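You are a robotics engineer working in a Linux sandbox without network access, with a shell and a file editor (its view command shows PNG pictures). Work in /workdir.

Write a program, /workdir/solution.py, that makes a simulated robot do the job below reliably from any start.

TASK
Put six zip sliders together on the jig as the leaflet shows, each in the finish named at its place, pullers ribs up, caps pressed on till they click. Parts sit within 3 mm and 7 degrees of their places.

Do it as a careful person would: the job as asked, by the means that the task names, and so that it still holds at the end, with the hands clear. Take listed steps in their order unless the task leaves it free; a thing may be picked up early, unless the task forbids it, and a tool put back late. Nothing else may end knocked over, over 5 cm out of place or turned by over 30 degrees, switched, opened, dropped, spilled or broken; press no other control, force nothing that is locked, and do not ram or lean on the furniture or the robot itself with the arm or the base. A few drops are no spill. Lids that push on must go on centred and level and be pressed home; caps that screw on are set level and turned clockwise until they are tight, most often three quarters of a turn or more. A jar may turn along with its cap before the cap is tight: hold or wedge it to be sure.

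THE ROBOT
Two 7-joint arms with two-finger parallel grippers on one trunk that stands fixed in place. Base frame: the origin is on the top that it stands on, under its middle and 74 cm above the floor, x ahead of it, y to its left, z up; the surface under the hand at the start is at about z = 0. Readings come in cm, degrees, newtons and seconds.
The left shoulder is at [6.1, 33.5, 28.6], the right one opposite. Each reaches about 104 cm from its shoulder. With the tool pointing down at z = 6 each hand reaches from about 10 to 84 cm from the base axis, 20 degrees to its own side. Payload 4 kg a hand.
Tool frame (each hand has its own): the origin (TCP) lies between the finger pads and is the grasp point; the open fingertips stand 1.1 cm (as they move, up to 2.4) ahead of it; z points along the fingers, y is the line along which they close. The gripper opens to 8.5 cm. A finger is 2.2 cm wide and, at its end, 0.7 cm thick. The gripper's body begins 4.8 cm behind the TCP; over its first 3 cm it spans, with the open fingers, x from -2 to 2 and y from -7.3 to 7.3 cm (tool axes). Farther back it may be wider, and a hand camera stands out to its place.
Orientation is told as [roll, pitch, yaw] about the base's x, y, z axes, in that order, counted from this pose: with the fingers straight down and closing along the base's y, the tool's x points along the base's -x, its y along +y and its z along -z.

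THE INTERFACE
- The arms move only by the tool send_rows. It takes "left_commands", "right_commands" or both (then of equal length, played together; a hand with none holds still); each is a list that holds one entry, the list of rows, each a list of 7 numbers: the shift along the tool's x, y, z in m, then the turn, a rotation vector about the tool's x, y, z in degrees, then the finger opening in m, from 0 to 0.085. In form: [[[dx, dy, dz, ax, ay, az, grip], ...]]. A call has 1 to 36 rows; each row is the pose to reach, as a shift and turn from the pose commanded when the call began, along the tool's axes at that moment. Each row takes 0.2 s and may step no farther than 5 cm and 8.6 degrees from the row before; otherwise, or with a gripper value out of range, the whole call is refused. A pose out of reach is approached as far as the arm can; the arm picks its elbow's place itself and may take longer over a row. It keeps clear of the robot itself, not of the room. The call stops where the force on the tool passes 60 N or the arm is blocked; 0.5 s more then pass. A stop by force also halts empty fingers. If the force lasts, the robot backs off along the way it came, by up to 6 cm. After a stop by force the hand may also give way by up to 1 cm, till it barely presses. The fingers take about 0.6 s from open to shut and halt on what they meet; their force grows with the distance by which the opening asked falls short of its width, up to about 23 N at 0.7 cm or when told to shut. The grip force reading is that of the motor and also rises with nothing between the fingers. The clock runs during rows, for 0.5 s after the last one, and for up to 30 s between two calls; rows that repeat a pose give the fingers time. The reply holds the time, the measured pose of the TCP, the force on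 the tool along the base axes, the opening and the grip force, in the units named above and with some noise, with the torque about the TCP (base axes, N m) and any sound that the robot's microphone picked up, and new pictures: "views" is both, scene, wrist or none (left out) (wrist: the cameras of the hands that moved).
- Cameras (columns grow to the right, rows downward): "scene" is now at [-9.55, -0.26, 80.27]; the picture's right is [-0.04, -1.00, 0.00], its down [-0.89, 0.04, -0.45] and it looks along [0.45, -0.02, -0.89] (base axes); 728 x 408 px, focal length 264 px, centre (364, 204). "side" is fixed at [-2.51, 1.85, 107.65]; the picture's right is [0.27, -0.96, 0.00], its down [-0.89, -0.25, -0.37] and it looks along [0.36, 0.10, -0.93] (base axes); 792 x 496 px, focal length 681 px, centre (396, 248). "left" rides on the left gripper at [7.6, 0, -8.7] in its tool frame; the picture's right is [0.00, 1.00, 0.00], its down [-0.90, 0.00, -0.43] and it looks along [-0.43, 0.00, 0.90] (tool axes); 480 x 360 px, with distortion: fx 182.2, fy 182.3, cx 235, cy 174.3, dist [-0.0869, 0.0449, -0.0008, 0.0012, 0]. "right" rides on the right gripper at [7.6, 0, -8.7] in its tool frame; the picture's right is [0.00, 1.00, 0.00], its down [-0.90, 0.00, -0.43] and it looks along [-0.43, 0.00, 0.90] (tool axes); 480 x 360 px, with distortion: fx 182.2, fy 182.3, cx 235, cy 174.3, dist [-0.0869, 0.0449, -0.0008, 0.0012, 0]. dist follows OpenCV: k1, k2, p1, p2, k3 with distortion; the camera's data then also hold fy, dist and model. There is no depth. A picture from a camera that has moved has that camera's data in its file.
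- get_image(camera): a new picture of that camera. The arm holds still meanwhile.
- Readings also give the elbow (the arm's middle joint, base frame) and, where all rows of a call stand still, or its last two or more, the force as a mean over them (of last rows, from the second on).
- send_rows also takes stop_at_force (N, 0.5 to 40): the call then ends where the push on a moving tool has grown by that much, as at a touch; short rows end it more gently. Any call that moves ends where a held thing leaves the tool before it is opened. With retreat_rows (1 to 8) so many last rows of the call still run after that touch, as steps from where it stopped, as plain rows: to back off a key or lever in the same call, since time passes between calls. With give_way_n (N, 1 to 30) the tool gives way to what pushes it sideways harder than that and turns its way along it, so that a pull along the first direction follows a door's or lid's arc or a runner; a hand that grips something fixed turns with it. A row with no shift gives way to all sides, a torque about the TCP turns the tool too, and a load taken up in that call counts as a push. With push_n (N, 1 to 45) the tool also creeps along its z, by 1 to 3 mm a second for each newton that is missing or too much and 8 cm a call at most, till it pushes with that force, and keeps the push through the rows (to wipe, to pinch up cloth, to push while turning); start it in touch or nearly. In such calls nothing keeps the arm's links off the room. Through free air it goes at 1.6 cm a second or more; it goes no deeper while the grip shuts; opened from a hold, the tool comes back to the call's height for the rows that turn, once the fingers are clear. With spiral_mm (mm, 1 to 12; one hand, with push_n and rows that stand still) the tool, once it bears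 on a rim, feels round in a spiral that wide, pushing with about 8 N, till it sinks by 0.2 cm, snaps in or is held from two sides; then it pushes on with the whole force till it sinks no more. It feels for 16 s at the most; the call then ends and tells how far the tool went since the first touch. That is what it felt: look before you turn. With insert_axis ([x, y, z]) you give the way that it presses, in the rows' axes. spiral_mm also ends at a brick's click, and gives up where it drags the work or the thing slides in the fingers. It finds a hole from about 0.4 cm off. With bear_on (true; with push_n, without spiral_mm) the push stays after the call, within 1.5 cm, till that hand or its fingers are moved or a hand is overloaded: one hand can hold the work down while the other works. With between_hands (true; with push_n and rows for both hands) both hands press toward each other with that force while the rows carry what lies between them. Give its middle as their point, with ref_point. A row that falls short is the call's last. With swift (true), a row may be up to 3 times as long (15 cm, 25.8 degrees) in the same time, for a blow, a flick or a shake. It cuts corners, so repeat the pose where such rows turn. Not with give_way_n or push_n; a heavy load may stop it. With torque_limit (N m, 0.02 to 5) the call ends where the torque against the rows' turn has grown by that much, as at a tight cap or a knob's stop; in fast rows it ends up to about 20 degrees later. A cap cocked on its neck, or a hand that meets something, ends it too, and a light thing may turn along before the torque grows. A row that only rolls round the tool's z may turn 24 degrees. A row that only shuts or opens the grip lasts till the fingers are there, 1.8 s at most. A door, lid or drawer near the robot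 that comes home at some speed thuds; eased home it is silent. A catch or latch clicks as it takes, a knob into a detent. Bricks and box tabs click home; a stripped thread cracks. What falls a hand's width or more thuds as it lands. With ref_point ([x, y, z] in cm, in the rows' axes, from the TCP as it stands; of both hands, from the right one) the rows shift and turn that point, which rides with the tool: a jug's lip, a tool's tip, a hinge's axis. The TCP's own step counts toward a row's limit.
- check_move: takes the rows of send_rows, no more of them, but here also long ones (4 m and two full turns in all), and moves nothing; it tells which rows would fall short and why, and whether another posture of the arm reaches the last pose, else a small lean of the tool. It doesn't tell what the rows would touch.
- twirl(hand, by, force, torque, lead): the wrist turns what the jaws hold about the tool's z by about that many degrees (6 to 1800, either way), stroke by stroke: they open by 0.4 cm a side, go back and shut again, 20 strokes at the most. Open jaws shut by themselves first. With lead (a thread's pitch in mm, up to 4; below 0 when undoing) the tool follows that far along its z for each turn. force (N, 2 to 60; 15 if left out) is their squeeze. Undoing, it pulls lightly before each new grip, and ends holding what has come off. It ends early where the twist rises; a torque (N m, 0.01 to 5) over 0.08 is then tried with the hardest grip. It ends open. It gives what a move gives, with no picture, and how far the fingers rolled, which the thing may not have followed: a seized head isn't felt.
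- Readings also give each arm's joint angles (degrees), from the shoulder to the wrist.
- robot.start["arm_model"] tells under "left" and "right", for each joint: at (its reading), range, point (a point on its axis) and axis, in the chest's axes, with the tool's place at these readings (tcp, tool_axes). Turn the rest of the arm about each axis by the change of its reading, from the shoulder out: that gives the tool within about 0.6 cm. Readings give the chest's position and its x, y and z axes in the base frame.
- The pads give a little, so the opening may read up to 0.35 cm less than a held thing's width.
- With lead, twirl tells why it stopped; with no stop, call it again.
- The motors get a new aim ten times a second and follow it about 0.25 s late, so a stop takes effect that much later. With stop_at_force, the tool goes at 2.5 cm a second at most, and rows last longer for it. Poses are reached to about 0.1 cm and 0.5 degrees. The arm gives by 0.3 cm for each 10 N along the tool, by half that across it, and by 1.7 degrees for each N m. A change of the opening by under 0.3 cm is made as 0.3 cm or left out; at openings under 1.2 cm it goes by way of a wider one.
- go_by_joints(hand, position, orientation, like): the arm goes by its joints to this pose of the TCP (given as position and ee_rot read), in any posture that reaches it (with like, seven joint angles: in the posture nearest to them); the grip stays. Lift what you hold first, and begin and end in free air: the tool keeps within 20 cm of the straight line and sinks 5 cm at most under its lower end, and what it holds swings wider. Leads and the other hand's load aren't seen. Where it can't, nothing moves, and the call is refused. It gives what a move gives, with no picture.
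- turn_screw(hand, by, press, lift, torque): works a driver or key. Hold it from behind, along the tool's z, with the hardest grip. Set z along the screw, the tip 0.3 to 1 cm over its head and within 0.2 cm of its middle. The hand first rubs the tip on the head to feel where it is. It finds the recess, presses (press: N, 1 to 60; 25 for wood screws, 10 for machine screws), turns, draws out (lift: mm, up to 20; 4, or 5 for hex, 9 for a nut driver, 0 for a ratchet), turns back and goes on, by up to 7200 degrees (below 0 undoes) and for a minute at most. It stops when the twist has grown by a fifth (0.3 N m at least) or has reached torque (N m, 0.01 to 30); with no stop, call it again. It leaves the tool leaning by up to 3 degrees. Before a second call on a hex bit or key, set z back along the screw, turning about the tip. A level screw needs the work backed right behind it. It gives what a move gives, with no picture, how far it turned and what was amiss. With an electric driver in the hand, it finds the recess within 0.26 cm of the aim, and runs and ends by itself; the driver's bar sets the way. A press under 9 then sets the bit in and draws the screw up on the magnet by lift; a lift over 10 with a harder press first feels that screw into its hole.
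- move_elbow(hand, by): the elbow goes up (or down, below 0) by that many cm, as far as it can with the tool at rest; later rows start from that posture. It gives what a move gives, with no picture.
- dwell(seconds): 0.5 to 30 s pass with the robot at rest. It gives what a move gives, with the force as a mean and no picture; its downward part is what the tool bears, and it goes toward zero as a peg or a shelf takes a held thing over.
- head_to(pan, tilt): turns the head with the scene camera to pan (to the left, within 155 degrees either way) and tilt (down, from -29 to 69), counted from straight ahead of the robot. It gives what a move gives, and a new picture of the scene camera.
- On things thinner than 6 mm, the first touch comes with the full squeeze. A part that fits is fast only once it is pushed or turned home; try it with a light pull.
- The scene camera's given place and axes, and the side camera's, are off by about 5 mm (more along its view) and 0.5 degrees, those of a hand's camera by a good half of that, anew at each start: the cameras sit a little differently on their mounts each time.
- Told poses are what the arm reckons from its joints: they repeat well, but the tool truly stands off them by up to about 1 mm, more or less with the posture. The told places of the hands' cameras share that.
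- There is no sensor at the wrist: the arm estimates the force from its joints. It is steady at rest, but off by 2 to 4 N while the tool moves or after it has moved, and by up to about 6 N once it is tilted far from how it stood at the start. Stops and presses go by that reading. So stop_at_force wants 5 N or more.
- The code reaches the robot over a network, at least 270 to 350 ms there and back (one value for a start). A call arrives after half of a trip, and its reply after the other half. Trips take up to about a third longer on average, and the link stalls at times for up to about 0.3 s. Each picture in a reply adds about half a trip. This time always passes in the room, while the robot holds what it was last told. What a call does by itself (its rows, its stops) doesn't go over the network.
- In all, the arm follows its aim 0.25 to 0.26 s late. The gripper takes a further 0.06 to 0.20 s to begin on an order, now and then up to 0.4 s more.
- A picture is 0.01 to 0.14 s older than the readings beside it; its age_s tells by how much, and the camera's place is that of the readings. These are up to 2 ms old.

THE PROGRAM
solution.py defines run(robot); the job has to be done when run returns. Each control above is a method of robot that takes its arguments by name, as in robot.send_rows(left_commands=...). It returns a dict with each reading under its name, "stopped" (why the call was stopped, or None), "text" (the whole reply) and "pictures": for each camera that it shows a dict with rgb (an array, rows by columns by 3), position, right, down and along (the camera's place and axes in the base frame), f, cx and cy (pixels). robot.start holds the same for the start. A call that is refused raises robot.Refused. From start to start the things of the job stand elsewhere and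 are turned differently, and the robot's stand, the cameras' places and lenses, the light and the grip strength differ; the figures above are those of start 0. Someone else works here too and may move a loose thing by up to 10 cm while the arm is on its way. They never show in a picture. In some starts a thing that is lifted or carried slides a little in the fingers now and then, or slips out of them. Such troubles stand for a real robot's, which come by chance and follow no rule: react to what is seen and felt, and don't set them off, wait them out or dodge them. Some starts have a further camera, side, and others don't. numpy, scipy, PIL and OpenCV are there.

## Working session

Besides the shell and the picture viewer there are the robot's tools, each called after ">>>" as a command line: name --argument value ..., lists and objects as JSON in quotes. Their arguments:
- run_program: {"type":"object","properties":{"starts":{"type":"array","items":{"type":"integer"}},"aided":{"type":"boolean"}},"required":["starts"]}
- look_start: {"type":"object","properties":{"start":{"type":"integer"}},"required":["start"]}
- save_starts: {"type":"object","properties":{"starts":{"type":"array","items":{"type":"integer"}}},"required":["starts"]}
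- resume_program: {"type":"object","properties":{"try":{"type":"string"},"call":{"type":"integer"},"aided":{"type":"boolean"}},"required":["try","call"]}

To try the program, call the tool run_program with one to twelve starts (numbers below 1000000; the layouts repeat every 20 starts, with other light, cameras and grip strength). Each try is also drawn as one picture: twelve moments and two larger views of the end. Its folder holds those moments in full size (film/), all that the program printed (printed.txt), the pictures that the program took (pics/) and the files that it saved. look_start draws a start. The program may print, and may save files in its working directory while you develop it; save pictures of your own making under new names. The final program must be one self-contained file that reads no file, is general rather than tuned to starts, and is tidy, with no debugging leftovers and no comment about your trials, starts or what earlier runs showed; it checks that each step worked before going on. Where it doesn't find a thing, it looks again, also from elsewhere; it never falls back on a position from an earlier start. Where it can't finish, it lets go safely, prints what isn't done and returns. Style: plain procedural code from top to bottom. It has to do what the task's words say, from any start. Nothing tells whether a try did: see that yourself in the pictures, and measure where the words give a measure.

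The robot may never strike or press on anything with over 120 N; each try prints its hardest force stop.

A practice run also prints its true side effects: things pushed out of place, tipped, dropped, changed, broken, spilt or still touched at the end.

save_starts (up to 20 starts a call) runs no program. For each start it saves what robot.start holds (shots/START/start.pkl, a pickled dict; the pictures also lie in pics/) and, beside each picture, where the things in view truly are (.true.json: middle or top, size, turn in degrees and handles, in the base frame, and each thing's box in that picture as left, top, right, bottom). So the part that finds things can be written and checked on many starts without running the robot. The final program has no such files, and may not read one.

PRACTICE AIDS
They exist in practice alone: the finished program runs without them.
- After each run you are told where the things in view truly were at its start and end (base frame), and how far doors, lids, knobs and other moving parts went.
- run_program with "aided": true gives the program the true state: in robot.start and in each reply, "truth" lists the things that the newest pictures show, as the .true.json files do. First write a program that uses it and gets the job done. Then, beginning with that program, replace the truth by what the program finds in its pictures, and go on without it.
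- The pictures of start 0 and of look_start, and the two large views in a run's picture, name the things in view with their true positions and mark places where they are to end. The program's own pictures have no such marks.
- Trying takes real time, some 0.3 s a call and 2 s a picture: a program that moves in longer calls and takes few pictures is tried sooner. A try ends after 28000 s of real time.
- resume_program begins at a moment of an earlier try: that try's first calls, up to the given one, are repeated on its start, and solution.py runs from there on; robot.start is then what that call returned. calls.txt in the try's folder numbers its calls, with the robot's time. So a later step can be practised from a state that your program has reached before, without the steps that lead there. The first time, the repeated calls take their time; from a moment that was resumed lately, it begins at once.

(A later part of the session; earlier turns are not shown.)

```bash
cd /workdir; ls runs | tail -15; wc -l src/*.py
```

```text
026_start85
026_start89
026_start92
026_start96
026_start98
027_start100
027_start103
027_start105
027_start108
027_start109
027_start111
027_start112
027_start114
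027_start117
027_start118
  177 src/a_head.py
  146 src/b_see.py
   75 src/c_find.py
  331 src/d_parts.py
  264 src/e_move.py
  105 src/f_stock.py
  241 src/g_plan.py
  347 src/h_work.py
   91 src/z_run.py
 1777 total
```

```bash
cd /workdir; cat src/a_head.py src/b_see.py src/c_find.py
```

```text
"""Puts six zip sliders together on the jig, in the order that the leaflet shows.

Lengths are in cm and angles in degrees. A pose is a 4 x 4 matrix in the base frame.
The jig's frame lies on its plate, at the holders' stops, with x along the holders.
The board's frame is where the jig's was at first; the plate can slide on the board.
A part's frame lies on its underside, with x the way it points on the jig.
"""
import math
from contextlib import suppress
from itertools import permutations, product
from types import SimpleNamespace

import cv2
import numpy as np
from scipy import ndimage
from scipy.spatial.transform import Rotation

HANDS = ("left", "right")
DOWN = np.diag([-1.0, 1.0, -1.0])
CAMERA_AT = np.array([7.6, 0.0, -8.7])
CAMERA_AXES = np.array([[0.0, 1.0, 0.0], [-0.9031, 0.0, -0.4294], [-0.4294, 0.0, 0.9031]]).T

BOARD_TOP, RAIL_TOP, PLATE_TOP = 0.9, 1.8, 1.9
BOARD = (-11.75, 17.2, -32.95, 32.95)
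PLATE = (-8.95, 4.35, -17.05, 17.05)
RAILS = [(x - 0.28, x + 0.28, -14.9, 14.9) for x in (10.45, 13.85)]
HOLDER_YS = 5.6 * (2.5 - np.arange(6))
KINDS = ("body", "puller", "cap")
SEAT = {"body": (-1.75, 0.0, 0.0), "puller": (0.875, 0.0, 1.1), "cap": (-1.99, 0.0, 1.1)}
LABEL_X, LANE_X, RACK_X, WALL_Y = -8.05, -5.6, 11.9, -66.5
CELL = 0.05
TIME_ALLOWED = 2700


# ---------------------------------------------------------------- geometry

def frame(position=(0, 0, 0), axes=np.eye(3)):
    pose = np.eye(4)
    pose[:3, :3], pose[:3, 3] = axes, position
    return pose


def turn(x=0.0, y=0.0, z=0.0):
    return Rotation.from_rotvec([x, y, z], degrees=True).as_matrix()


def apply(pose, points):
    return np.asarray(points, float) @ pose[:3, :3].T + pose[:3, 3]


def undo(pose, points):
    return (np.asarray(points, float) - pose[:3, 3]) @ pose[:3, :3]


def apply_all(poses, points):
    return poses[:, None, :3, 3] + points @ poses[:, :3, :3].transpose(0, 2, 1)


def shifted(pose, x=0.0, y=0.0, z=0.0):
    return frame((x, y, z)) @ pose


def unit(vectors):
    return vectors / np.maximum(np.linalg.norm(vectors, axis=-1, keepdims=True), 1e-9)


def wrap(angle):
    return (angle + 180.0) % 360.0 - 180.0


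def heading(vector):
    return np.degrees(np.arctan2(vector[1], vector[0]))


def angle_between(a, b):
    return np.degrees(np.arccos(np.clip(np.dot(unit(np.asarray(a)), unit(np.asarray(b))), -1, 1)))


def apart(a, b):
    """Distance between two points, seen from above."""
    return np.hypot(a[0] - b[0], a[1] - b[1])


def box_corners(xs, ys, zs):
    return np.array(list(product(xs, ys, zs)), float)


# ---------------------------------------------------------------- shapes

def rect(x0, x1, y0, y1):
    return np.array([(x0, y0), (x1, y0), (x1, y1), (x0, y1)], float)


def mirrored(half):
    half = np.array(half, float)
    return np.vstack([half * (1, -1), half[::-1]])


def along_line(a, b, spacing):
    count = max(1, round(np.linalg.norm(b - a) / spacing))
    return a + (np.arange(count)[:, None] + 0.5) / count * (b - a)


def inside(shape, points):
    cells = ((points - shape.low) / CELL).astype(int)
    return shape.filled.take(np.ravel_multi_index(tuple(np.moveaxis(cells, -1, 0)), shape.filled.shape, mode="clip"))


def solid(slabs, spacing=0.2):
    """A shape made of slabs (bottom, top, outline, holes...): its voxels and points along its edges."""
    blocks = [np.array([(x, y, z) for x, y in outline for z in (z0, z1)]) for z0, z1, outline, *_ in slabs]
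    corners = np.vstack(blocks)
    low, high = corners.min(0), corners.max(0)
    shape = SimpleNamespace(low=low - 4 * CELL, middle=(low + high) / 2, size=high - low, blocks=blocks)
    shape.filled = np.zeros(np.ceil(shape.size / CELL + 8).astype(int), bool)
    edges = []
    for z0, z1, *rings in slabs:
        layer = np.zeros(4 * np.array(shape.filled.shape[:2]), np.uint8)
        cv2.fillPoly(layer, [np.round((ring - shape.low[:2])[:, ::-1] / CELL * 4).astype(np.int32) for ring in rings], 1)
        first, last = np.round((np.array([z0, z1]) - shape.low[2]) / CELL).astype(int)
        shape.filled[layer[2::4, 2::4] > 0, first:last] = True
        for ring in rings:
            for before, a, b in zip(np.roll(ring, 1, 0), ring, np.roll(ring, -1, 0)):
                edges += [(np.append(a, z), np.append(b, z)) for z in (z0, z1)]
                if angle_between(a - before, b - a) > 60:
                    edges.append((np.append(a, z0), np.append(a, z1)))
    points, tangents = [], []
    for a, b in edges:
        line, tangent = along_line(a, b, spacing), unit(b - a)
        across = np.array([1.0, 0, 0]) if tangent[2] else np.cross(tangent, (0, 0, 1))
        around = [0.06 * (i * across + j * np.cross(tangent, across)) for i, j in product((-1, 1), repeat=2)]
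        real = inside(shape, line[:, None] + around).sum(1) % 2 == 1
        points += list(line[real])
        tangents += [(b - a) / len(line)] * real.sum()
    shape.points, shape.tangents = np.array(points), np.array(tangents)
    return shape


def holder_slabs(y):
    return [(0.33, 0.77, rect(-2.25, 0.0, y - 0.6, y + 0.6)), (0.0, 0.77, rect(0.0, 2.2, y - 0.74, y + 0.74)),
            (0.0, 1.1, rect(2.2, 3.6, y - 1.2, y + 1.2)),
            (1.1, 1.55, rect(2.2, 3.6, y - 1.2, y - 1.0)), (1.1, 1.55, rect(2.2, 3.6, y + 1.0, y + 1.2))]


BODY_OUTLINE = mirrored([(-1.7, 0.68), (-1.3, 1.04), (-0.9, 1.17), (-0.5, 1.12), (-0.1, 1.0), (0.3, 0.87), (1.7, 0.86)])
PULLER_OUTLINE = mirrored([(-3.0, 0.85), (2.4, 0.85), (2.75, 0.77), (3.0, 0.46)])
PULLER_WINDOW = rect(-2.73, -1.6, -0.595, 0.595)
CAP_OUTLINE = rect(-1.0, 1.0, -0.41, 0.41)
SHAPES = {
    "body": solid([(0.0, 0.27, BODY_OUTLINE), (0.84, 1.1, BODY_OUTLINE), (0.27, 0.84, rect(-1.62, -0.7, -0.31, 0.31)),
                   (0.27, 0.84, rect(0.31, 1.7, 0.72, 0.86)), (0.27, 0.84, rect(0.31, 1.7, -0.86, -0.72)),
                   (1.1, 1.6, rect(-1.08, -0.56, -0.245, 0.245)), (1.1, 1.6, rect(0.085, 0.605, -0.245, 0.245))]),
    "puller": solid([(0.0, 0.28, PULLER_OUTLINE, PULLER_WINDOW, rect(2.33, 2.56, -0.34, 0.34))]),
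    "cap": solid([(0.65, 0.8, CAP_OUTLINE), (0.41, 0.65, CAP_OUTLINE, rect(-0.86, 0.86, -0.27, 0.27))]
                 + [(0.0, 0.41, rect(*xs, *ys)) for xs in ((-1.0, -0.31), (0.31, 1.0)) for ys in ((-0.41, -0.27), (0.27, 0.41))]
                 + [(0.0, 0.41, rect(*xs, -0.3, 0.3)) for xs in ((-1.0, -0.86), (0.86, 1.0))], 0.15),
}
HOLDERS = solid([slab for y in (-5.6, 0, 5.6) for slab in holder_slabs(y)], 0.25)
JIG = solid([(-1.0, 0.0, rect(*PLATE))] + [slab for y in HOLDER_YS for slab in holder_slabs(y)], 0.35)


def tip_depth(opening):
    """How far the fingertips stand ahead of the TCP."""
    return np.sqrt(5.7 ** 2 - (opening / 2 - 0.63) ** 2) - 3.285


def wire(paths, spacing):
    """A shape that is only lines, and hides nothing."""
    lines = [along_line(a, b, spacing) for path in map(np.array, paths) for a, b in zip(path, path[1:])]
    return SimpleNamespace(points=np.vstack(lines), tangents=np.vstack([np.gradient(line, axis=0) for line in lines]),
                           middle=np.zeros(3), low=np.zeros(3), filled=np.zeros((1, 1, 1), bool))


OPEN_PADS = wire([np.array(path) * (1, side, 1) for side in (1, -1) for path in (
    [(-1.09, 4.26, -1.4), (-1.09, 4.26, 1.08), (0.85, 4.26, 1.08), (0.85, 5.07, 1.08), (0.85, 5.07, 0.4)],
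    [(0.85, 4.56, 1.08), (0.85, 4.56, -2.41), (0.85, 5.07, -2.41)])], 0.15)
LEAFLET = wire([[(23.3, -21, 5.7), (19.2, -21, -1.2), (19.2, 21, -1.2), (23.3, 21, 5.7)]], 0.4)


# ---------------------------------------------------------------- pictures

CONTRASTS = np.array([[40, 40, 40], [185, -185, 0], [120, 120, -240]], np.float32)
BLOOM = 0.012  # blur draws an edge toward its dark side, by this many pixels for each unit of contrast


def project(view, points):
    local = undo(view.pose, points)
    return local[..., :2] / np.maximum(local[..., 2:], 0.5) * view.focal + view.centre


def paint(view, mask, points, value):
    """Fills the outline that these points have in the picture."""
    hull = cv2.convexHull(np.round(8 * project(view, points)).astype(np.int32))
    cv2.fillConvexPoly(mask, hull, value, shift=3)


def sample(image, pixels):
    pixels = pixels.astype(np.float32)
    values = cv2.remap(image, pixels.reshape(-1, pixels.shape[-2], 2), None, cv2.INTER_LINEAR)
    return values.reshape(pixels.shape[:-1] + image.shape[2:])


def gradients(image):
    return [cv2.Scharr(image, -1, dx, 1 - dx) / 32 for dx in (1, 0)]


def make_view(picture, tool, mount, opening):
    """A hand camera's picture without distortion, with its gradients and the part that the hand leaves free."""
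    view = SimpleNamespace(pose=tool @ mount, focal=picture["f"], centre=np.array([picture["cx"], picture["cy"]]))
    lens = np.array([[picture["f"], 0, picture["cx"]], [0, picture["fy"], picture["cy"]], [0, 0, 1]])
    straight = lens.copy()
    straight[1, 1] = picture["f"]
    size = picture["rgb"].shape[1::-1]
    source = cv2.initUndistortRectifyMap(lens, np.array(picture["dist"]), None, straight, size, cv2.CV_32FC2)[0]
    view.rgb = cv2.remap(picture["rgb"], source, None, cv2.INTER_CUBIC, borderMode=cv2.BORDER_REPLICATE)
    view.grey = cv2.GaussianBlur(view.rgb.mean(2, dtype=np.float32), (0, 0), 0.7)
    view.du, view.dv = gradients(cv2.GaussianBlur(np.log(view.rgb + np.float32(20)) @ CONTRASTS.T, (0, 0), 0.7))
    view.grain = 1.0 + 1.8 * np.median(np.linalg.norm(view.du, axis=2))
    view.free = ((source > 3) & (source < np.array(size) - 4)).all(2).astype(np.float32)
    tip, half = tip_depth(opening), opening / 2
    blocks = [box_corners((-3.9, 3.9), (-7.5, 7.5), (-9.5, -7.0)), box_corners((-2.1, 2.1), (-7.5, 7.5), (-7.0, -4.6))]
    for side in (-1, 1):
        blocks += [box_corners((-1.2, 1.2), (side * (half - 0.1), side * (half + 0.9)), (tip - 3.9, tip + 0.1)),
                   box_corners((-1.0, 1.0), (side * (half + 0.7), side * (half + 1.7)), (tip - 3.9, tip - 0.6)),
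                   np.vstack([box_corners((-1.6, 1.6), (side * half, side * (half + 3.4)), [tip - 3.2]),
                              box_corners((-2.1, 2.1), (side * 0.4, side * 7.6), [-5.5])])]
    for block in blocks:
        paint(view, view.free, apply(tool, block), 0)
    return view


# ---------------------------------------------------------------- fitting shapes to pictures

def in_sight(shape, pose, view, hides, anywhere=False):
    """The edge points of a shape that a view shows, with what each one counts for."""
    points, eye = apply(pose, shape.points), view.pose[:3, 3]
    pixels = project(view, points)
    free = np.flatnonzero((sample(view.free, pixels) > 0.9) | anywhere)
    toward = unit(eye - points[free])[:, None] * np.geomspace(0.12, 4.0, 22)[:, None]
    local = toward @ pose[:3, :3]
    clear = ~inside(shape, shape.points[free, None] + local).any(1)
    clear[clear] = ~hides(points[free[clear], None] + toward[clear])
    seen = free[clear]
    outline = ~inside(shape, shape.points[seen, None] - local[clear, 1:]).any(1)
    strokes = project(view, points[seen] + shape.tangents[seen] @ pose[:3, :3].T) - pixels[seen]
    lengths, ways = np.linalg.norm(strokes, axis=1), unit(strokes)
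    normals = ways[:, ::-1] * (1, -1)
    along, across, parallel = (a.astype(np.float32) @ b.T.astype(np.float32) for a, b in ((ways, pixels[seen]), (normals, pixels[seen]), (ways, ways)))
    along = 1 - np.abs(along - along.diagonal()[:, None]) / np.maximum(lengths, 0.1).astype(np.float32)
    across = 1 - np.square((across - across.diagonal()[:, None]) / 2.1)
    crowd = (np.maximum(along, 0) * np.maximum(across, 0) * np.square(np.square(parallel))).sum(1)
    return SimpleNamespace(seen=seen, weights=lengths / np.maximum(crowd, 1), outline=outline, normals=normals)


def nearest_edges(view, pixels, normals, reach):
    """For each point, the offset along its normal of the picture's best edge, and how good that edge is (0 to 1)."""
    offsets = np.arange(-2.4 * reach - 0.6, 2.4 * reach + 0.9, 0.6)
    spots = pixels[:, None] + offsets[:, None] * normals[:, None]
    aside = normals[:, None, ::-1] * (2, -2)
    du, dv = (sum(sample(image, spots + k * aside) for k in (-1, 0, 1)) / 3 for image in (view.du, view.dv))
    nu, nv = normals[:, 0, None, None], normals[:, 1, None, None]
    rise = du * nu + dv * nv
    across, along = np.linalg.norm(rise, axis=2), np.linalg.norm(du * nv - dv * nu, axis=2)
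    left, mid, right = across[:, :-2], across[:, 1:-1], across[:, 2:]
    where = offsets[1:-1] + 0.3 * np.clip((right - left) / np.maximum(2 * mid - left - right, 1e-6), -1, 1)
    where = where + np.clip(BLOOM * rise[:, 1:-1, 0], -1, 1)
    strength = np.maximum(mid - 1.3 * along[:, 1:-1], 0) * (mid >= left) * (mid >= right)
    merit = strength / (strength + view.grain) * np.exp(-0.5 * (where / reach) ** 2)
    best = np.arange(len(merit)), merit.argmax(1)
    return where[best], merit[best]


def motion(arms):
    """How points move with a shift (cm) and a turn (degrees) about the place that their arms start from."""
    spins = np.radians(np.cross(np.eye(3), arms[:, None])).transpose(0, 2, 1)
    return np.concatenate([np.broadcast_to(np.eye(3), spins.shape), spins], axis=2)


def fit(shape, pose, views, slack, hides, reaches=(3.0, 2.0, 1.4, 1.0, 0.8), floor=None):
    """Moves a shape till its edges lie on those of the pictures.

    slack: how far it may go along and about the base's axes. floor: heights that it has to rest on.
    Gives its pose, a score to compare with other fits, and for each view the share of its outline that was found.
    """
    stiffness, moved = np.diag(1 / np.square(slack)), np.zeros(6)
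    for reach in reaches:
        sights = [(view, in_sight(shape, pose, view, hides)) for view in views]
        for _ in range(2):
            middle = apply(pose, shape.middle)
            matrix, pull = stiffness.copy(), -stiffness @ moved
            for view, sight in sights:
                if len(sight.seen):
                    points = apply(pose, shape.points[sight.seen])
                    pixels = project(view, points)
                    offsets, merit = nearest_edges(view, pixels, sight.normals, reach)
                    slope = np.column_stack([sight.normals, -((pixels - view.centre) * sight.normals).sum(1) / view.focal])
                    slope = slope @ view.pose[:3, :3].T * view.focal / undo(view.pose, points)[:, 2:]
                    rows = np.einsum("ni,nij->nj", slope, motion(points - middle))
                    weighted = rows.T * sight.weights * merit ** 2 * 0.5 / reach
                    matrix, pull = matrix + weighted @ rows, pull + weighted @ offsets
            if floor:
                points = apply(pose, shape.points)
                gaps = points[:, 2] - floor(points)
                row = motion(points[[gaps.argmin()]] - middle)[0, 2]
                matrix, pull = matrix + 60 * np.outer(row, row), pull - 60 * row * np.clip(gaps.min(), -0.3, 0.3)
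            step = np.linalg.solve(matrix, pull)
            pose = frame(middle + step[:3], turn(*step[3:])) @ frame(-middle) @ pose
            moved += step
    score, shares = 0.0, []
    for view in views:
        sight = in_sight(shape, pose, view, hides)
        if not sight.outline.any():
            shares.append(0.0)
            continue
        merit = nearest_edges(view, project(view, apply(pose, shape.points[sight.seen])), sight.normals, 0.9)[1]
        scale = np.linalg.norm(apply(pose, shape.middle) - view.pose[:3, 3]) / view.focal
        score += scale * sight.weights @ (merit - np.where(sight.outline, 0.3, 0.2))
        shares.append(np.average(merit[sight.outline], weights=sight.weights[sight.outline] + 1e-6))
    return SimpleNamespace(pose=pose, score=score, shares=shares)


def nothing(rays):
    return np.zeros(len(rays), bool)


# ---------------------------------------------------------------- the camera, the jig and its labels

def find_mount(pictures):
    """Where a camera truly sits on its hand, from the open pads in its pictures."""
    views = [make_view(picture, np.eye(4), frame(CAMERA_AT, CAMERA_AXES), 8.5) for picture in pictures]
    for view in views:
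        view.free[:] = 1
    fits = [fit(OPEN_PADS, frame(start), views, (0.5, 0.5, 0.5, 0.01, 0.01, 0.01), nothing, (3, 2, 1.2, 0.8))
            for start in product((-0.5, -0.17, 0.17, 0.5), (-0.4, 0, 0.4), (-0.4, 0, 0.4))]
    return frame(CAMERA_AT - max(fits, key=lambda found: found.score).pose[:3, 3], CAMERA_AXES)


def grid(xs, ys, z):
    return np.stack(np.broadcast_arrays(xs[:, None], ys, z), axis=-1)


def overhead(views, images, masks, points):
    """The weighted mean of what the views show at these points, and the weight behind it."""
    total, weight = 0.0, 0.0
    for view, image, mask in zip(views, images, masks):
        pixels = project(view, points)
        sight = view.pose[:3, 3] - points
        share = (sample(mask, pixels) > 0.9) * (sight[..., 2] / np.linalg.norm(sight, axis=-1)) ** 3
        total, weight = total + share * sample(image, pixels), weight + share
    return (total / np.maximum(weight, 1e-6)).astype(np.float32), weight


def fit_jig(pose, views):
    return fit(JIG, pose, views, (1, 1, 0.001, 0.001, 0.001, 2), nothing)


def find_jig(views):
    """The jig's pose, from its blue plate and its holders; None if it isn't seen."""
    points = grid(np.arange(8, 64, 0.2), np.arange(-55, 55, 0.2), PLATE_TOP)
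    blues = [np.log((view.rgb[..., 2] + np.float32(8)) / (view.rgb[..., 0] + np.float32(8))) for view in views]
    blue = overhead(views, blues, [view.free for view in views], points)[0]
    plate = cv2.morphologyEx((blue > np.percentile(blue, (50, 97)).mean()).astype(np.uint8), cv2.MORPH_OPEN, np.ones((5, 5)))
    outlines = cv2.findContours(plate, cv2.RETR_EXTERNAL, cv2.CHAIN_APPROX_SIMPLE)[0]
    if not outlines:
        return None
    corners = cv2.boxPoints(cv2.minAreaRect(max(outlines, key=cv2.contourArea)))[:, ::-1] * 0.2 + points[0, 0, :2]
    short = min(corners[1] - corners[0], corners[2] - corners[1], key=np.linalg.norm)
    pose = frame((*corners.mean(0), PLATE_TOP), turn(z=heading(short * np.sign(short[0])))) @ frame((-np.mean(PLATE[:2]), 0, 0))
    views = [view for view in views if apart(view.pose[:3, 3], pose[:3, 3]) < 32]
    found = max((fit_jig(shifted(pose, x, y), views) for x in (-0.5, 0, 0.5) for y in (-1, 0, 1)), key=lambda found: found.score)
    return found.pose if max(found.shares, default=0) > 0.5 else None


def find_leaflet(jig, views):
    """The leaflet's pose: it stands behind the board, but not always in the middle."""
    fits = [fit(LEAFLET, jig @ frame((0, y, 0)), views, (0.5, 0.5, 0.001, 0.001, 0.001, 0.1), nothing, (3, 1.5)) for y in np.arange(-14, 14, 0.5)]
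    return max(fits, key=lambda found: found.score).pose


def standard(patch):
    """Lettering cut to its bounds, at one size, with mean 0 and length 1."""
    rows, columns = np.flatnonzero(patch.mean(1) > 0.3 * patch.mean(1).max()), np.flatnonzero(patch.max(0) > 0.45 * patch.max())
    patch = cv2.resize(patch[rows[0]:rows[-1] + 1, columns[0]:columns[-1] + 1], (72, 16), interpolation=cv2.INTER_AREA)
    patch = cv2.GaussianBlur(patch, (0, 0), 1.0)
    return unit((patch - cv2.GaussianBlur(patch, (0, 0), 4.0)).ravel())


def read_label(jig, views, y):
    """The finish named in front of the holder at y."""
    points = apply(jig, grid(LABEL_X + np.arange(0.85, -0.75, -0.04), y + np.arange(2.7, -2.7, -0.04), 0.0))
    patch = overhead(views, [view.grey for view in views], [view.free for view in views], points)[0]
    seen = standard(np.maximum(patch - np.median(patch), 0))
    likeness = {}
    for word in ("gold", "silver", "black"):
        canvas = cv2.putText(np.zeros((90, 330), np.uint8), word.upper(), (10, 70), cv2.FONT_HERSHEY_SIMPLEX, 2.4, 255, 9)
        likeness[word] = seen @ standard(canvas.astype(np.float32))
    print(y, {k: round(float(v), 2) for k, v in likeness.items()})  #dev
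    return max(likeness, key=likeness.get)
```

```bash
cd /workdir; cat src/d_parts.py
```

```text
# ---------------------------------------------------------------- finding the loose parts

PAD = 100
SEARCH_RADIUS = {"body": 2.1, "puller": 3.2, "cap": 1.6}
SURE_SCORE = {"body": 3.6, "puller": 4.2, "cap": 1.8}
STEADY_LIES = {"body": [turn(x=by) @ turn(z=nose) for by, nose in ((0, 0), (90, -6.8), (-90, 6.8), (151, 0), (180, 0), (209, 0))],
               "puller": [np.eye(3), turn(x=90)], "cap": [turn(x=by) for by in (0, 90, -90, 180)]}
COMPASS = np.array([turn(z=way)[:2, 0] for way in range(0, 360, 45)])
LEANS = [turn(*(by * way)) for by in (17, 33) for way in COMPASS]
LEANING_LIES = {"body": LEANS, "cap": LEANS + [turn(x=by) for by in (-120, -60, 60, 120)],
                "puller": [turn(y=pitch) @ turn(x=roll) for pitch in range(-27, 28, 9) for roll in (-36, -16, 0, 16, 36)]
                + [turn(x=by) for by in (-60, 60)]}


def cells_of(job, points):
    """The cells of the height maps, a millimetre each, under these points."""
    cells = ((undo(job.board, points)[..., :2] + (30, 70)) * 10).astype(int)
    return np.clip(cells[..., 0], 0, 699), np.clip(cells[..., 1], 0, 1399)


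def middle_of(part):
    return apply(part.pose, SHAPES[part.kind].middle)


def heap(job, ground, blocks):
    """A height map with these blocks added."""
    height = ground.copy()
    for block in sorted(blocks, key=lambda block: block[:, 2].max()):
        cv2.fillConvexPoly(height, cv2.convexHull(np.column_stack(cells_of(job, block)[::-1]).astype(np.int32)), block[:, 2].max())
    return np.maximum(height, ground)


def blocks_of(parts):
    return [apply(part.pose, block) for part in parts for block in SHAPES[part.kind].blocks]


def height_map(job, parts):
    """The ground with the holders and these parts on it."""
    return heap(job, job.ground, [apply(job.jig, block) for block in JIG.blocks[1:]] + blocks_of(parts))


def supports(job, loose=()):
    """A height map of all that a part can rest on, these loose parts included."""
    return cv2.erode(height_map(job, [*loose, *(part for part in job.parts if part.seated)]), np.ones((3, 3)))


def note_supports(job):
    """Notes the heights of the ground (the table, the board, the rack and the plate), bare and with all that is fixed on it."""
    slabs = [(job.board, BOARD, BOARD_TOP), (job.jig, PLATE, PLATE_TOP)] + [(job.board, rail, RAIL_TOP) for rail in RAILS]
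    job.ground = heap(job, np.zeros((700, 1400)), [apply(pose, box_corners(np.add(sides[:2], (0.05, -0.05)), np.add(sides[2:], (0.05, -0.05)), [top - PLATE_TOP]))
                                                   for pose, sides, top in slabs])
    job.rest = supports(job)


def note_jig(job, pose):
    """Notes that the jig has slid to a new pose, with all that is on its holders."""
    change, job.jig = pose @ np.linalg.inv(job.jig), pose
    print("JIG MOVED", np.round(undo(job.board, pose[:3, 3]), 2), round(heading(pose[:, 0]), 1))  #dev
    for place in job.places:
        place.holder, place.hand = change @ place.holder, None
        for part in place.parts.values():
            part.pose = change @ part.pose
    note_supports(job)


def cover(job, place, but=None):
    """A test of which lines of sight near a place run into the ground, the jig or another known part."""
    others = [(SHAPES[part.kind], part.pose) for part in job.parts if part is not but and apart(middle_of(part), place) < 6]

    def hides(rays):
        hidden = rays[..., 2] < job.ground[cells_of(job, rays)] - 0.2
        for shape, pose in others + [(JIG, job.jig)]:
            hidden[:, 2:] |= inside(shape, undo(pose, rays[:, 2:]))
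        return hidden.any(1)
    return hides


def corner_strength(view, points, seen):
    """How strong the picture's edges are in their weakest direction, around these points of a level grid."""
    colour = np.log(cv2.GaussianBlur(sample(view.rgb, project(view, points)), (0, 0), 0.6) + np.float32(20))
    du, dv = gradients(colour - 0.5 * colour.mean(2, keepdims=True))
    damping = seen[..., None] / np.sqrt(np.sqrt((du ** 2 + dv ** 2).sum(2, keepdims=True)) + 0.03)
    uu, vv, uv = (cv2.GaussianBlur((a * b * damping ** 2).sum(2), (0, 0), 3.0) for a, b in ((du, du), (dv, dv), (du, dv)))
    return (uu + vv) / 2 - np.hypot((uu - vv) / 2, uv)


def find_spots(job, views):
    """Places where a loose part may lie, each with its strength, the strongest first."""
    points = apply(job.board, grid(np.arange(-24, 26, 0.2), np.arange(-52, 52, 0.2), 1.3 - PLATE_TOP))
    on_jig = [box_corners((-2.5, 3.8), (y - 1.3, y + 1.3), (0, 1.6)) for y in HOLDER_YS] + [box_corners((PLATE[0], -7.4), PLATE[2:], [0])]
    on_jig += [box_corners((PLATE[1] - 0.3, PLATE[1]), (side * 16.7, side * PLATE[3]), (-1, 0)) for side in (-1, 1)]
    leaflet = [box_corners((18.6, 45), (-23, 23), (-PLATE_TOP, -PLATE_TOP + 0.1)),
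               np.vstack([box_corners([18.6], (-22, 22), [-PLATE_TOP]), box_corners([32], (-22, 22), (-PLATE_TOP, 23))])]
    known = [apply(job.jig, block) for block in on_jig] + [apply(job.leaflet, block) for block in leaflet]
    total, weight = np.zeros((2, *points.shape[:2]))
    for view in views:
        mask, sight = view.free.copy(), view.pose[:3, 3] - points
        for block in known:
            if (undo(view.pose, block)[:, 2] > 0.5).any():
                paint(view, mask, block, 0)
        seen = cv2.erode(sample(mask, project(view, points)), np.ones((5, 5))) > 0.9
        share = (sight[..., 2] / np.linalg.norm(sight, axis=-1)) ** 4
        total = total + share * corner_strength(view, points, seen)
        weight = weight + share * cv2.GaussianBlur(seen.astype(float), (0, 0), 3.0)
    strength = total / np.maximum(weight, 0.3)
    strength = cv2.GaussianBlur(strength - ndimage.percentile_filter(strength, 30, (71, 1)), (0, 0), 3.5)
    peaks = (strength == ndimage.maximum_filter(strength, 7)) & (strength > 0.003) & (points[..., 0] > 9)
    for shoulder in job.shoulder.values():
        peaks &= apart(np.moveaxis(points, -1, 0), shoulder) > 6.5
    return sorted(zip(strength[peaks], points[peaks]), key=lambda spot: -spot[0])


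def edge_maps(view):
    """For twelve directions, how good an edge (0 to 1) lies at or beside each pixel."""
    maps = []
    uu, vv, uv = ((a * b).sum(2) for a, b in ((view.du, view.du), (view.dv, view.dv), (view.du, view.dv)))
    for way in np.radians(np.arange(0, 180, 15)).tolist():
        across = np.maximum((uu + vv) / 2 + (uu - vv) / 2 * math.cos(2 * way) + uv * math.sin(2 * way), 0)
        strength = np.maximum(np.sqrt(across) - 1.2 * np.sqrt(np.maximum(uu + vv - across, 0)), 0)
        maps.append(cv2.GaussianBlur(strength / (strength + 2.6 * float(view.grain)), (0, 0), 0.8))
    return np.pad(np.where(view.free > 0, maps, 0.25) - 0.25, ((0, 0), (PAD, PAD), (PAD, PAD))).astype(np.float32)


def search(job, kind, place, views, rest, lies, leaning=False):
    """Lays a part on its supports around a place, in each lie and at each yaw; gives the poses that suit best first."""
    shape = SHAPES[kind]
    steps = np.arange(-1, 1.001, 0.16 / SEARCH_RADIUS[kind]) * SEARCH_RADIUS[kind]
    spots = (grid(steps, steps, 0.0) + (place[0], place[1], 0)).reshape(-1, 3)
    rows, columns = cells_of(job, spots)
    for view in views:
        if not hasattr(view, "edges"):
            view.edges = edge_maps(view)
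    found = []
    for lie, yaw in product(lies, np.arange(0, 180 if kind == "cap" else 360, 6 if kind == "puller" else 10)):
        axes = turn(z=yaw) @ lie
        arms = (shape.points - shape.middle) @ axes.T
        under = arms[(shape.points[:, 2] < 0.01) | (arms[:, 2] < arms[:, 2].min() + 0.1)][::2]
        reach = np.round(10 * under @ job.board[:3, :3]).astype(int)
        ground = rest.take((rows * 1400 + columns)[:, None] + reach[:, 0] * 1400 + reach[:, 1], mode="clip")
        spots[:, 2] = (ground - under[:, 2]).max(1)
        touches = ground - under[:, 2] > spots[:, 2:] - 0.25
        steady = (touches.astype(np.float32) @ (under[:, :2] @ COMPASS.T > -0.3).astype(np.float32)).all(1)
        if leaning:
            steady &= np.where(touches, ground, 0).max(1) > np.where(touches, ground, 9).min(1) + 0.2
        if not steady.any():
            continue
        centres = spots[steady]
        centre, score = centres[np.argmin(np.linalg.norm(centres[:, :2] - place[:2], axis=1))], 0.0
        for view in views:
            sight = in_sight(shape, frame(centre - axes @ shape.middle, axes), view, nothing, anywhere=True)
            _, height, width = view.edges.shape
            origins = np.round(np.clip(project(view, centres), -20, (width - 2 * PAD + 20, height - 2 * PAD + 20)) + PAD)
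            offsets = np.round(project(view, centre + arms[sight.seen]) - project(view, centre))
            ways = np.round(heading(sight.normals.T) / 15) % 12
            index = (origins @ (1, width)).astype(int)[:, None] + (offsets @ (1, width) + ways * width * height).astype(int)
            score = score + view.edges.take(index, mode="clip") @ (sight.weights * np.where(sight.outline, 1.0, 0.6))
        found.append((score.max(), frame(centres[score.argmax()] - axes @ shape.middle, axes)))
    return [pose for _, pose in sorted(found, key=lambda pair: -pair[0])]


def near_a_step(job, kind, pose, rest):
    shape = SHAPES[kind]
    return np.ptp(rest[cells_of(job, apply(pose, shape.middle + 1.3 * (shape.points - shape.middle)))]) > 0.2


def borne(job, kind, pose, rest):
    """Whether its supports touch a part all round its middle."""
    points = apply(pose, SHAPES[kind].points)
    gaps = points[:, 2] - rest[cells_of(job, points)]
    arms = points[gaps < 0.22] - apply(pose, SHAPES[kind].middle)
    return (arms[:, :2] @ COMPASS.T > -0.35).any(0).all()


def hollow_shows(pose, views):
    """How plainly (0 to 0.5) the pictures show the hollow or the notch that a cap in this pose turns upward."""
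    def shades(view, points):
        return np.log(sample(view.rgb, project(view, apply(pose, points))) + 10.0)

    if pose[2, 2] < -0.57:
        hollow = box_corners((-0.66, -0.58, -0.5, 0.5, 0.58, 0.66), (-0.08, 0, 0.08), [0.1])
        rim = np.vstack([box_corners((-0.85, -0.65, -0.45, 0.45, 0.65, 0.85), (-0.33, 0.33), [0]), box_corners((-0.92, 0.92), (-0.2, 0.2), [0])])
        signs = [np.median(shades(view, rim).mean(1)) - np.median(shades(view, hollow).mean(1)) for view in views]
    else:
        side = [0.41 * np.sign(pose[2, 1])]
        notch = box_corners((-0.16, 0, 0.16), side, (0.1, 0.19, 0.28))
        wall = np.vstack([box_corners((-0.75, -0.55, 0.55, 0.75), side, (0.15, 0.3, 0.45)), box_corners((-0.3, 0, 0.3), side, [0.6])])
        signs = []
        for view in views:
            colour = np.median(shades(view, wall), axis=0)
            signs.append(np.abs(shades(view, notch) - colour).mean() - np.abs(shades(view, wall) - colour).mean())
    return np.clip(np.mean(signs), 0, 0.5)


def ribs_show(pose, views):
    """How plainly the pictures show ribs, two to the cm, on the upper face of a puller: from 1 on they are there."""
    points = grid(np.arange(-1.4, 2.1, 0.04), np.arange(-0.5, 0.51, 0.1), 0.28)
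    waves = np.exp(2j * np.pi * points[..., :2] @ np.transpose([(2, 0), *product((1.5, 2, 2.5, 3, 3.5), (-2.73, -1.82, 1.82, 2.73))]))
    signs = []
    for view in views:
        pixels = project(view, apply(pose, points))
        if sample(view.free, pixels).min() > 0.9:
            shade = np.log(sample(view.rgb.mean(2, dtype=np.float32), pixels) + 10)
            shade = (shade - ndimage.gaussian_filter1d(shade, 6, axis=0)) * np.sqrt(np.hanning(len(shade)))[:, None]
            ribs, *grain = np.abs((shade[..., None] * waves).mean((0, 1)))
            signs.append(ribs / (np.median(grain) + 0.00035) / 2.15)
    return np.mean(signs) if signs else np.nan


def settle(job, kind, pose, views, rest, but):
    """Fits a part that lies about so: in the nearest steady lie, or leaning where there is something to lean on."""
    shape = SHAPES[kind]
    middle = apply(pose, shape.middle)
    hides = cover(job, middle, but)
    fits = []
    if near_a_step(job, kind, pose, rest):
        fits.append(fit(shape, pose, views, (0.5, 0.5, 0.3, 8, 8, 8), hides, floor=lambda points: rest[cells_of(job, points)]))
        fits[0].flat, pose = False, fits[0].pose
        fits[0].score -= (0.16 if borne(job, kind, pose, rest) else 0.3) * abs(fits[0].score)
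        middle = apply(pose, shape.middle)
    lie = min(STEADY_LIES[kind], key=lambda lie: angle_between(lie[2], pose[2, :3]))
    if not fits or angle_between(lie[2], pose[2, :3]) < 14:
        axes = turn(z=heading((pose[:3, :3] @ lie.T)[:, 0])) @ lie
        pose = frame(middle - axes @ shape.middle, axes)
        points = apply(pose, shape.middle + 0.85 * (shape.points - shape.middle))
        pose[2, 3] += rest[cells_of(job, points)].max() - apply(pose, shape.points)[:, 2].min()
        fits.append(fit(shape, pose, views, (0.5, 0.5, 0.02, 0.001, 0.001, 8), hides))
        fits[-1].flat = lie is STEADY_LIES[kind][0]
    found = max(fits, key=lambda found: found.score)
    tilt = angle_between(found.pose[:3, 2], (0, 0, 1))
    if tilt > 55:
        found.score *= 0.72 + 1.25 * hollow_shows(found.pose, views) if kind == "cap" else 0.96 if tilt < 125 else 0.85
    found.kind, found.score = kind, found.score / len(views)
    return found


def colour_of(found, views):
    """How yellow a part looks, and how bright beside the rest of the picture."""
    shape = SHAPES[found.kind]
    cells = shape.low + (np.argwhere(shape.filled[::3, ::3, ::3]) * 3 + 0.5) * CELL
    points = apply(found.pose, shape.middle + 0.75 * (cells - shape.middle))
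    looks = []
    for view in views:
        pixels = project(view, points)
        pixels = pixels[sample(view.free, pixels) > 0.9]
        if len(pixels) > 10:
            colours = np.log(sample(view.rgb, pixels) + 4.0)
            looks.append((np.median(colours[:, 0] - colours[:, 2]),
                          np.percentile(colours.mean(1), 30) - np.log(np.median(view.grey[view.free > 0]) + 4.0)))
    return np.mean(looks, axis=0) if looks else (0, 0)


def rated(job, found, views):
    """Notes a fit's finish, and how sure it is that a part is there: from 1 on there is little doubt."""
    yellow, bright = colour_of(found, views)
    found.colour = yellow, bright  #dev
    found.finish = "gold" if yellow > 0.62 else "silver" if bright > -0.42 else "black"
    off_colour = np.clip(min(abs(yellow) - 0.18, 0.9 - yellow), 0, 0.5)
    edges = min(found.score / SURE_SCORE[found.kind] / (0.85 if found.finish == "black" else 1), (np.mean(found.shares) - 0.22) / 0.17)
    ends = undo(job.jig, apply(found.pose, SHAPES[found.kind].middle + [(-1, 0, 0), (1, 0, 0)]))
    on_lettering = found.kind == "cap" and found.finish != "gold" and (np.abs(ends[:, :2] - (LABEL_X, 0)) < (0.55, 17)).all()
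    found.trust = edges * (1 - 1.5 * off_colour) * (0.55 if on_lettering else 1)
    found.ribs = ribs_show(found.pose, views) if found.kind == "puller" else np.nan
    return found


def overlaps(job, found, but):
    """Whether a find takes up the room of a known part, or is that very part."""
    shape = SHAPES[found.kind]
    core = apply(found.pose, shape.middle + 0.7 * (shape.points - shape.middle))
    for part in job.parts:
        if part is not but and apart(middle_of(part), core[0]) < 7:
            other = SHAPES[part.kind]
            alike = (part.kind, part.finish) == (found.kind, found.finish) and np.abs(part.pose - found.pose).max() < 0.6
            if alike or (np.abs(undo(part.pose, core) - other.middle) < 0.42 * other.size).all(1).mean() > 0.25:
                return True
    return False


def seat_of(place, kind):
    """Where a part belongs: by the holder for a body, by the body for the others."""
    if kind == "body":
        return place.holder @ frame(SEAT[kind])
    body = place.parts["body"].pose
    x, y, _ = undo(place.holder, apply(body, np.subtract(SEAT["cap"], SEAT["body"])))
    if kind == "cap":
        return frame(apply(place.holder, (x, y, SEAT["cap"][2])), body[:3, :3])
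    return place.holder @ frame((x, y, 0), turn(z=heading((4.9, -y)))) @ frame(np.subtract(SEAT[kind], (SEAT["cap"][0], 0, 0)))


def fit_at_seat(job, place, kind, views, but):
    """The best fit for a part at or near its seat."""
    seat = seat_of(place, kind)
    hides = cover(job, seat[:3, 3], but)
    if kind == "body":
        starts, slack = [(x, 0, 0) for x in (0, -0.4, -0.8, -1.3, -1.8, -2.3)], (0.3, 0.2, 0.001, 0.001, 0.001, 3)
    else:
        starts, slack = [(0, 0, 0), (0, 0, 0.5), (0.35, 0, 0.4), (-0.35, 0, 0.4), (0, 0.4, 0.3), (0, -0.4, 0.3)], (0.3, 0.3, 0.2, 2, 3, 5)
    found = max((fit(SHAPES[kind], seat @ frame(start), views, slack, hides) for start in starts), key=lambda found: found.score)
    found.pose[2, 3] = max(found.pose[2, 3], seat[2, 3])
    found.kind, found.score, found.flat = kind, found.score / len(views), angle_between(found.pose[:3, 2], (0, 0, 1)) < 8
    log_seat(job, place, found)  #dev
    return rated(job, found, views)


def identify(job, spot, views, kinds, but=None):
    """The part that best explains what the views show around a spot; None if none does."""
    def fits_for(kind, lies, count, leaning=False, rest=job.rest):
        poses = search(job, kind, spot, views, rest, lies, leaning)[:count]
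        return [rated(job, settle(job, kind, pose, views, rest, but), views) for pose in poses]

    def best_of(fits):
        fits = [found for found in fits if found.trust > 0.6 and not overlaps(job, found, but)]
        return max(fits, key=lambda found: (found.trust >= 1, found.score), default=None)

    if len(views) < 2:
        return None
    fits = [found for kind in kinds for found in fits_for(kind, STEADY_LIES[kind][:1], 4)]
    fits += [fit_at_seat(job, place, kind, views, but) for place in job.places for kind in kinds
             if len(place.parts) == KINDS.index(kind) and apart(seat_of(place, kind)[:3, 3], spot) < 2.5]
    others = [part for part in job.parts if part.kind == "puller" and not part.seated and part is not but and apart(middle_of(part), spot) < 4.5]
    if others and "puller" in kinds:
        fits += fits_for("puller", LEANING_LIES["puller"], 6, rest=supports(job, others))
    best = best_of(fits)
    if best and best.flat and np.mean(best.shares) > 0.58:
        kinds = [best.kind] if best.kind == "cap" or (best.kind == "body" and near_a_step(job, "body", best.pose, job.rest)) else []
    for kind in kinds:
        fits += [found for lie in STEADY_LIES[kind][1:] for found in fits_for(kind, [lie], 2)]
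        fits += fits_for(kind, LEANING_LIES[kind], 8, True)
    return best_of(fits)
```

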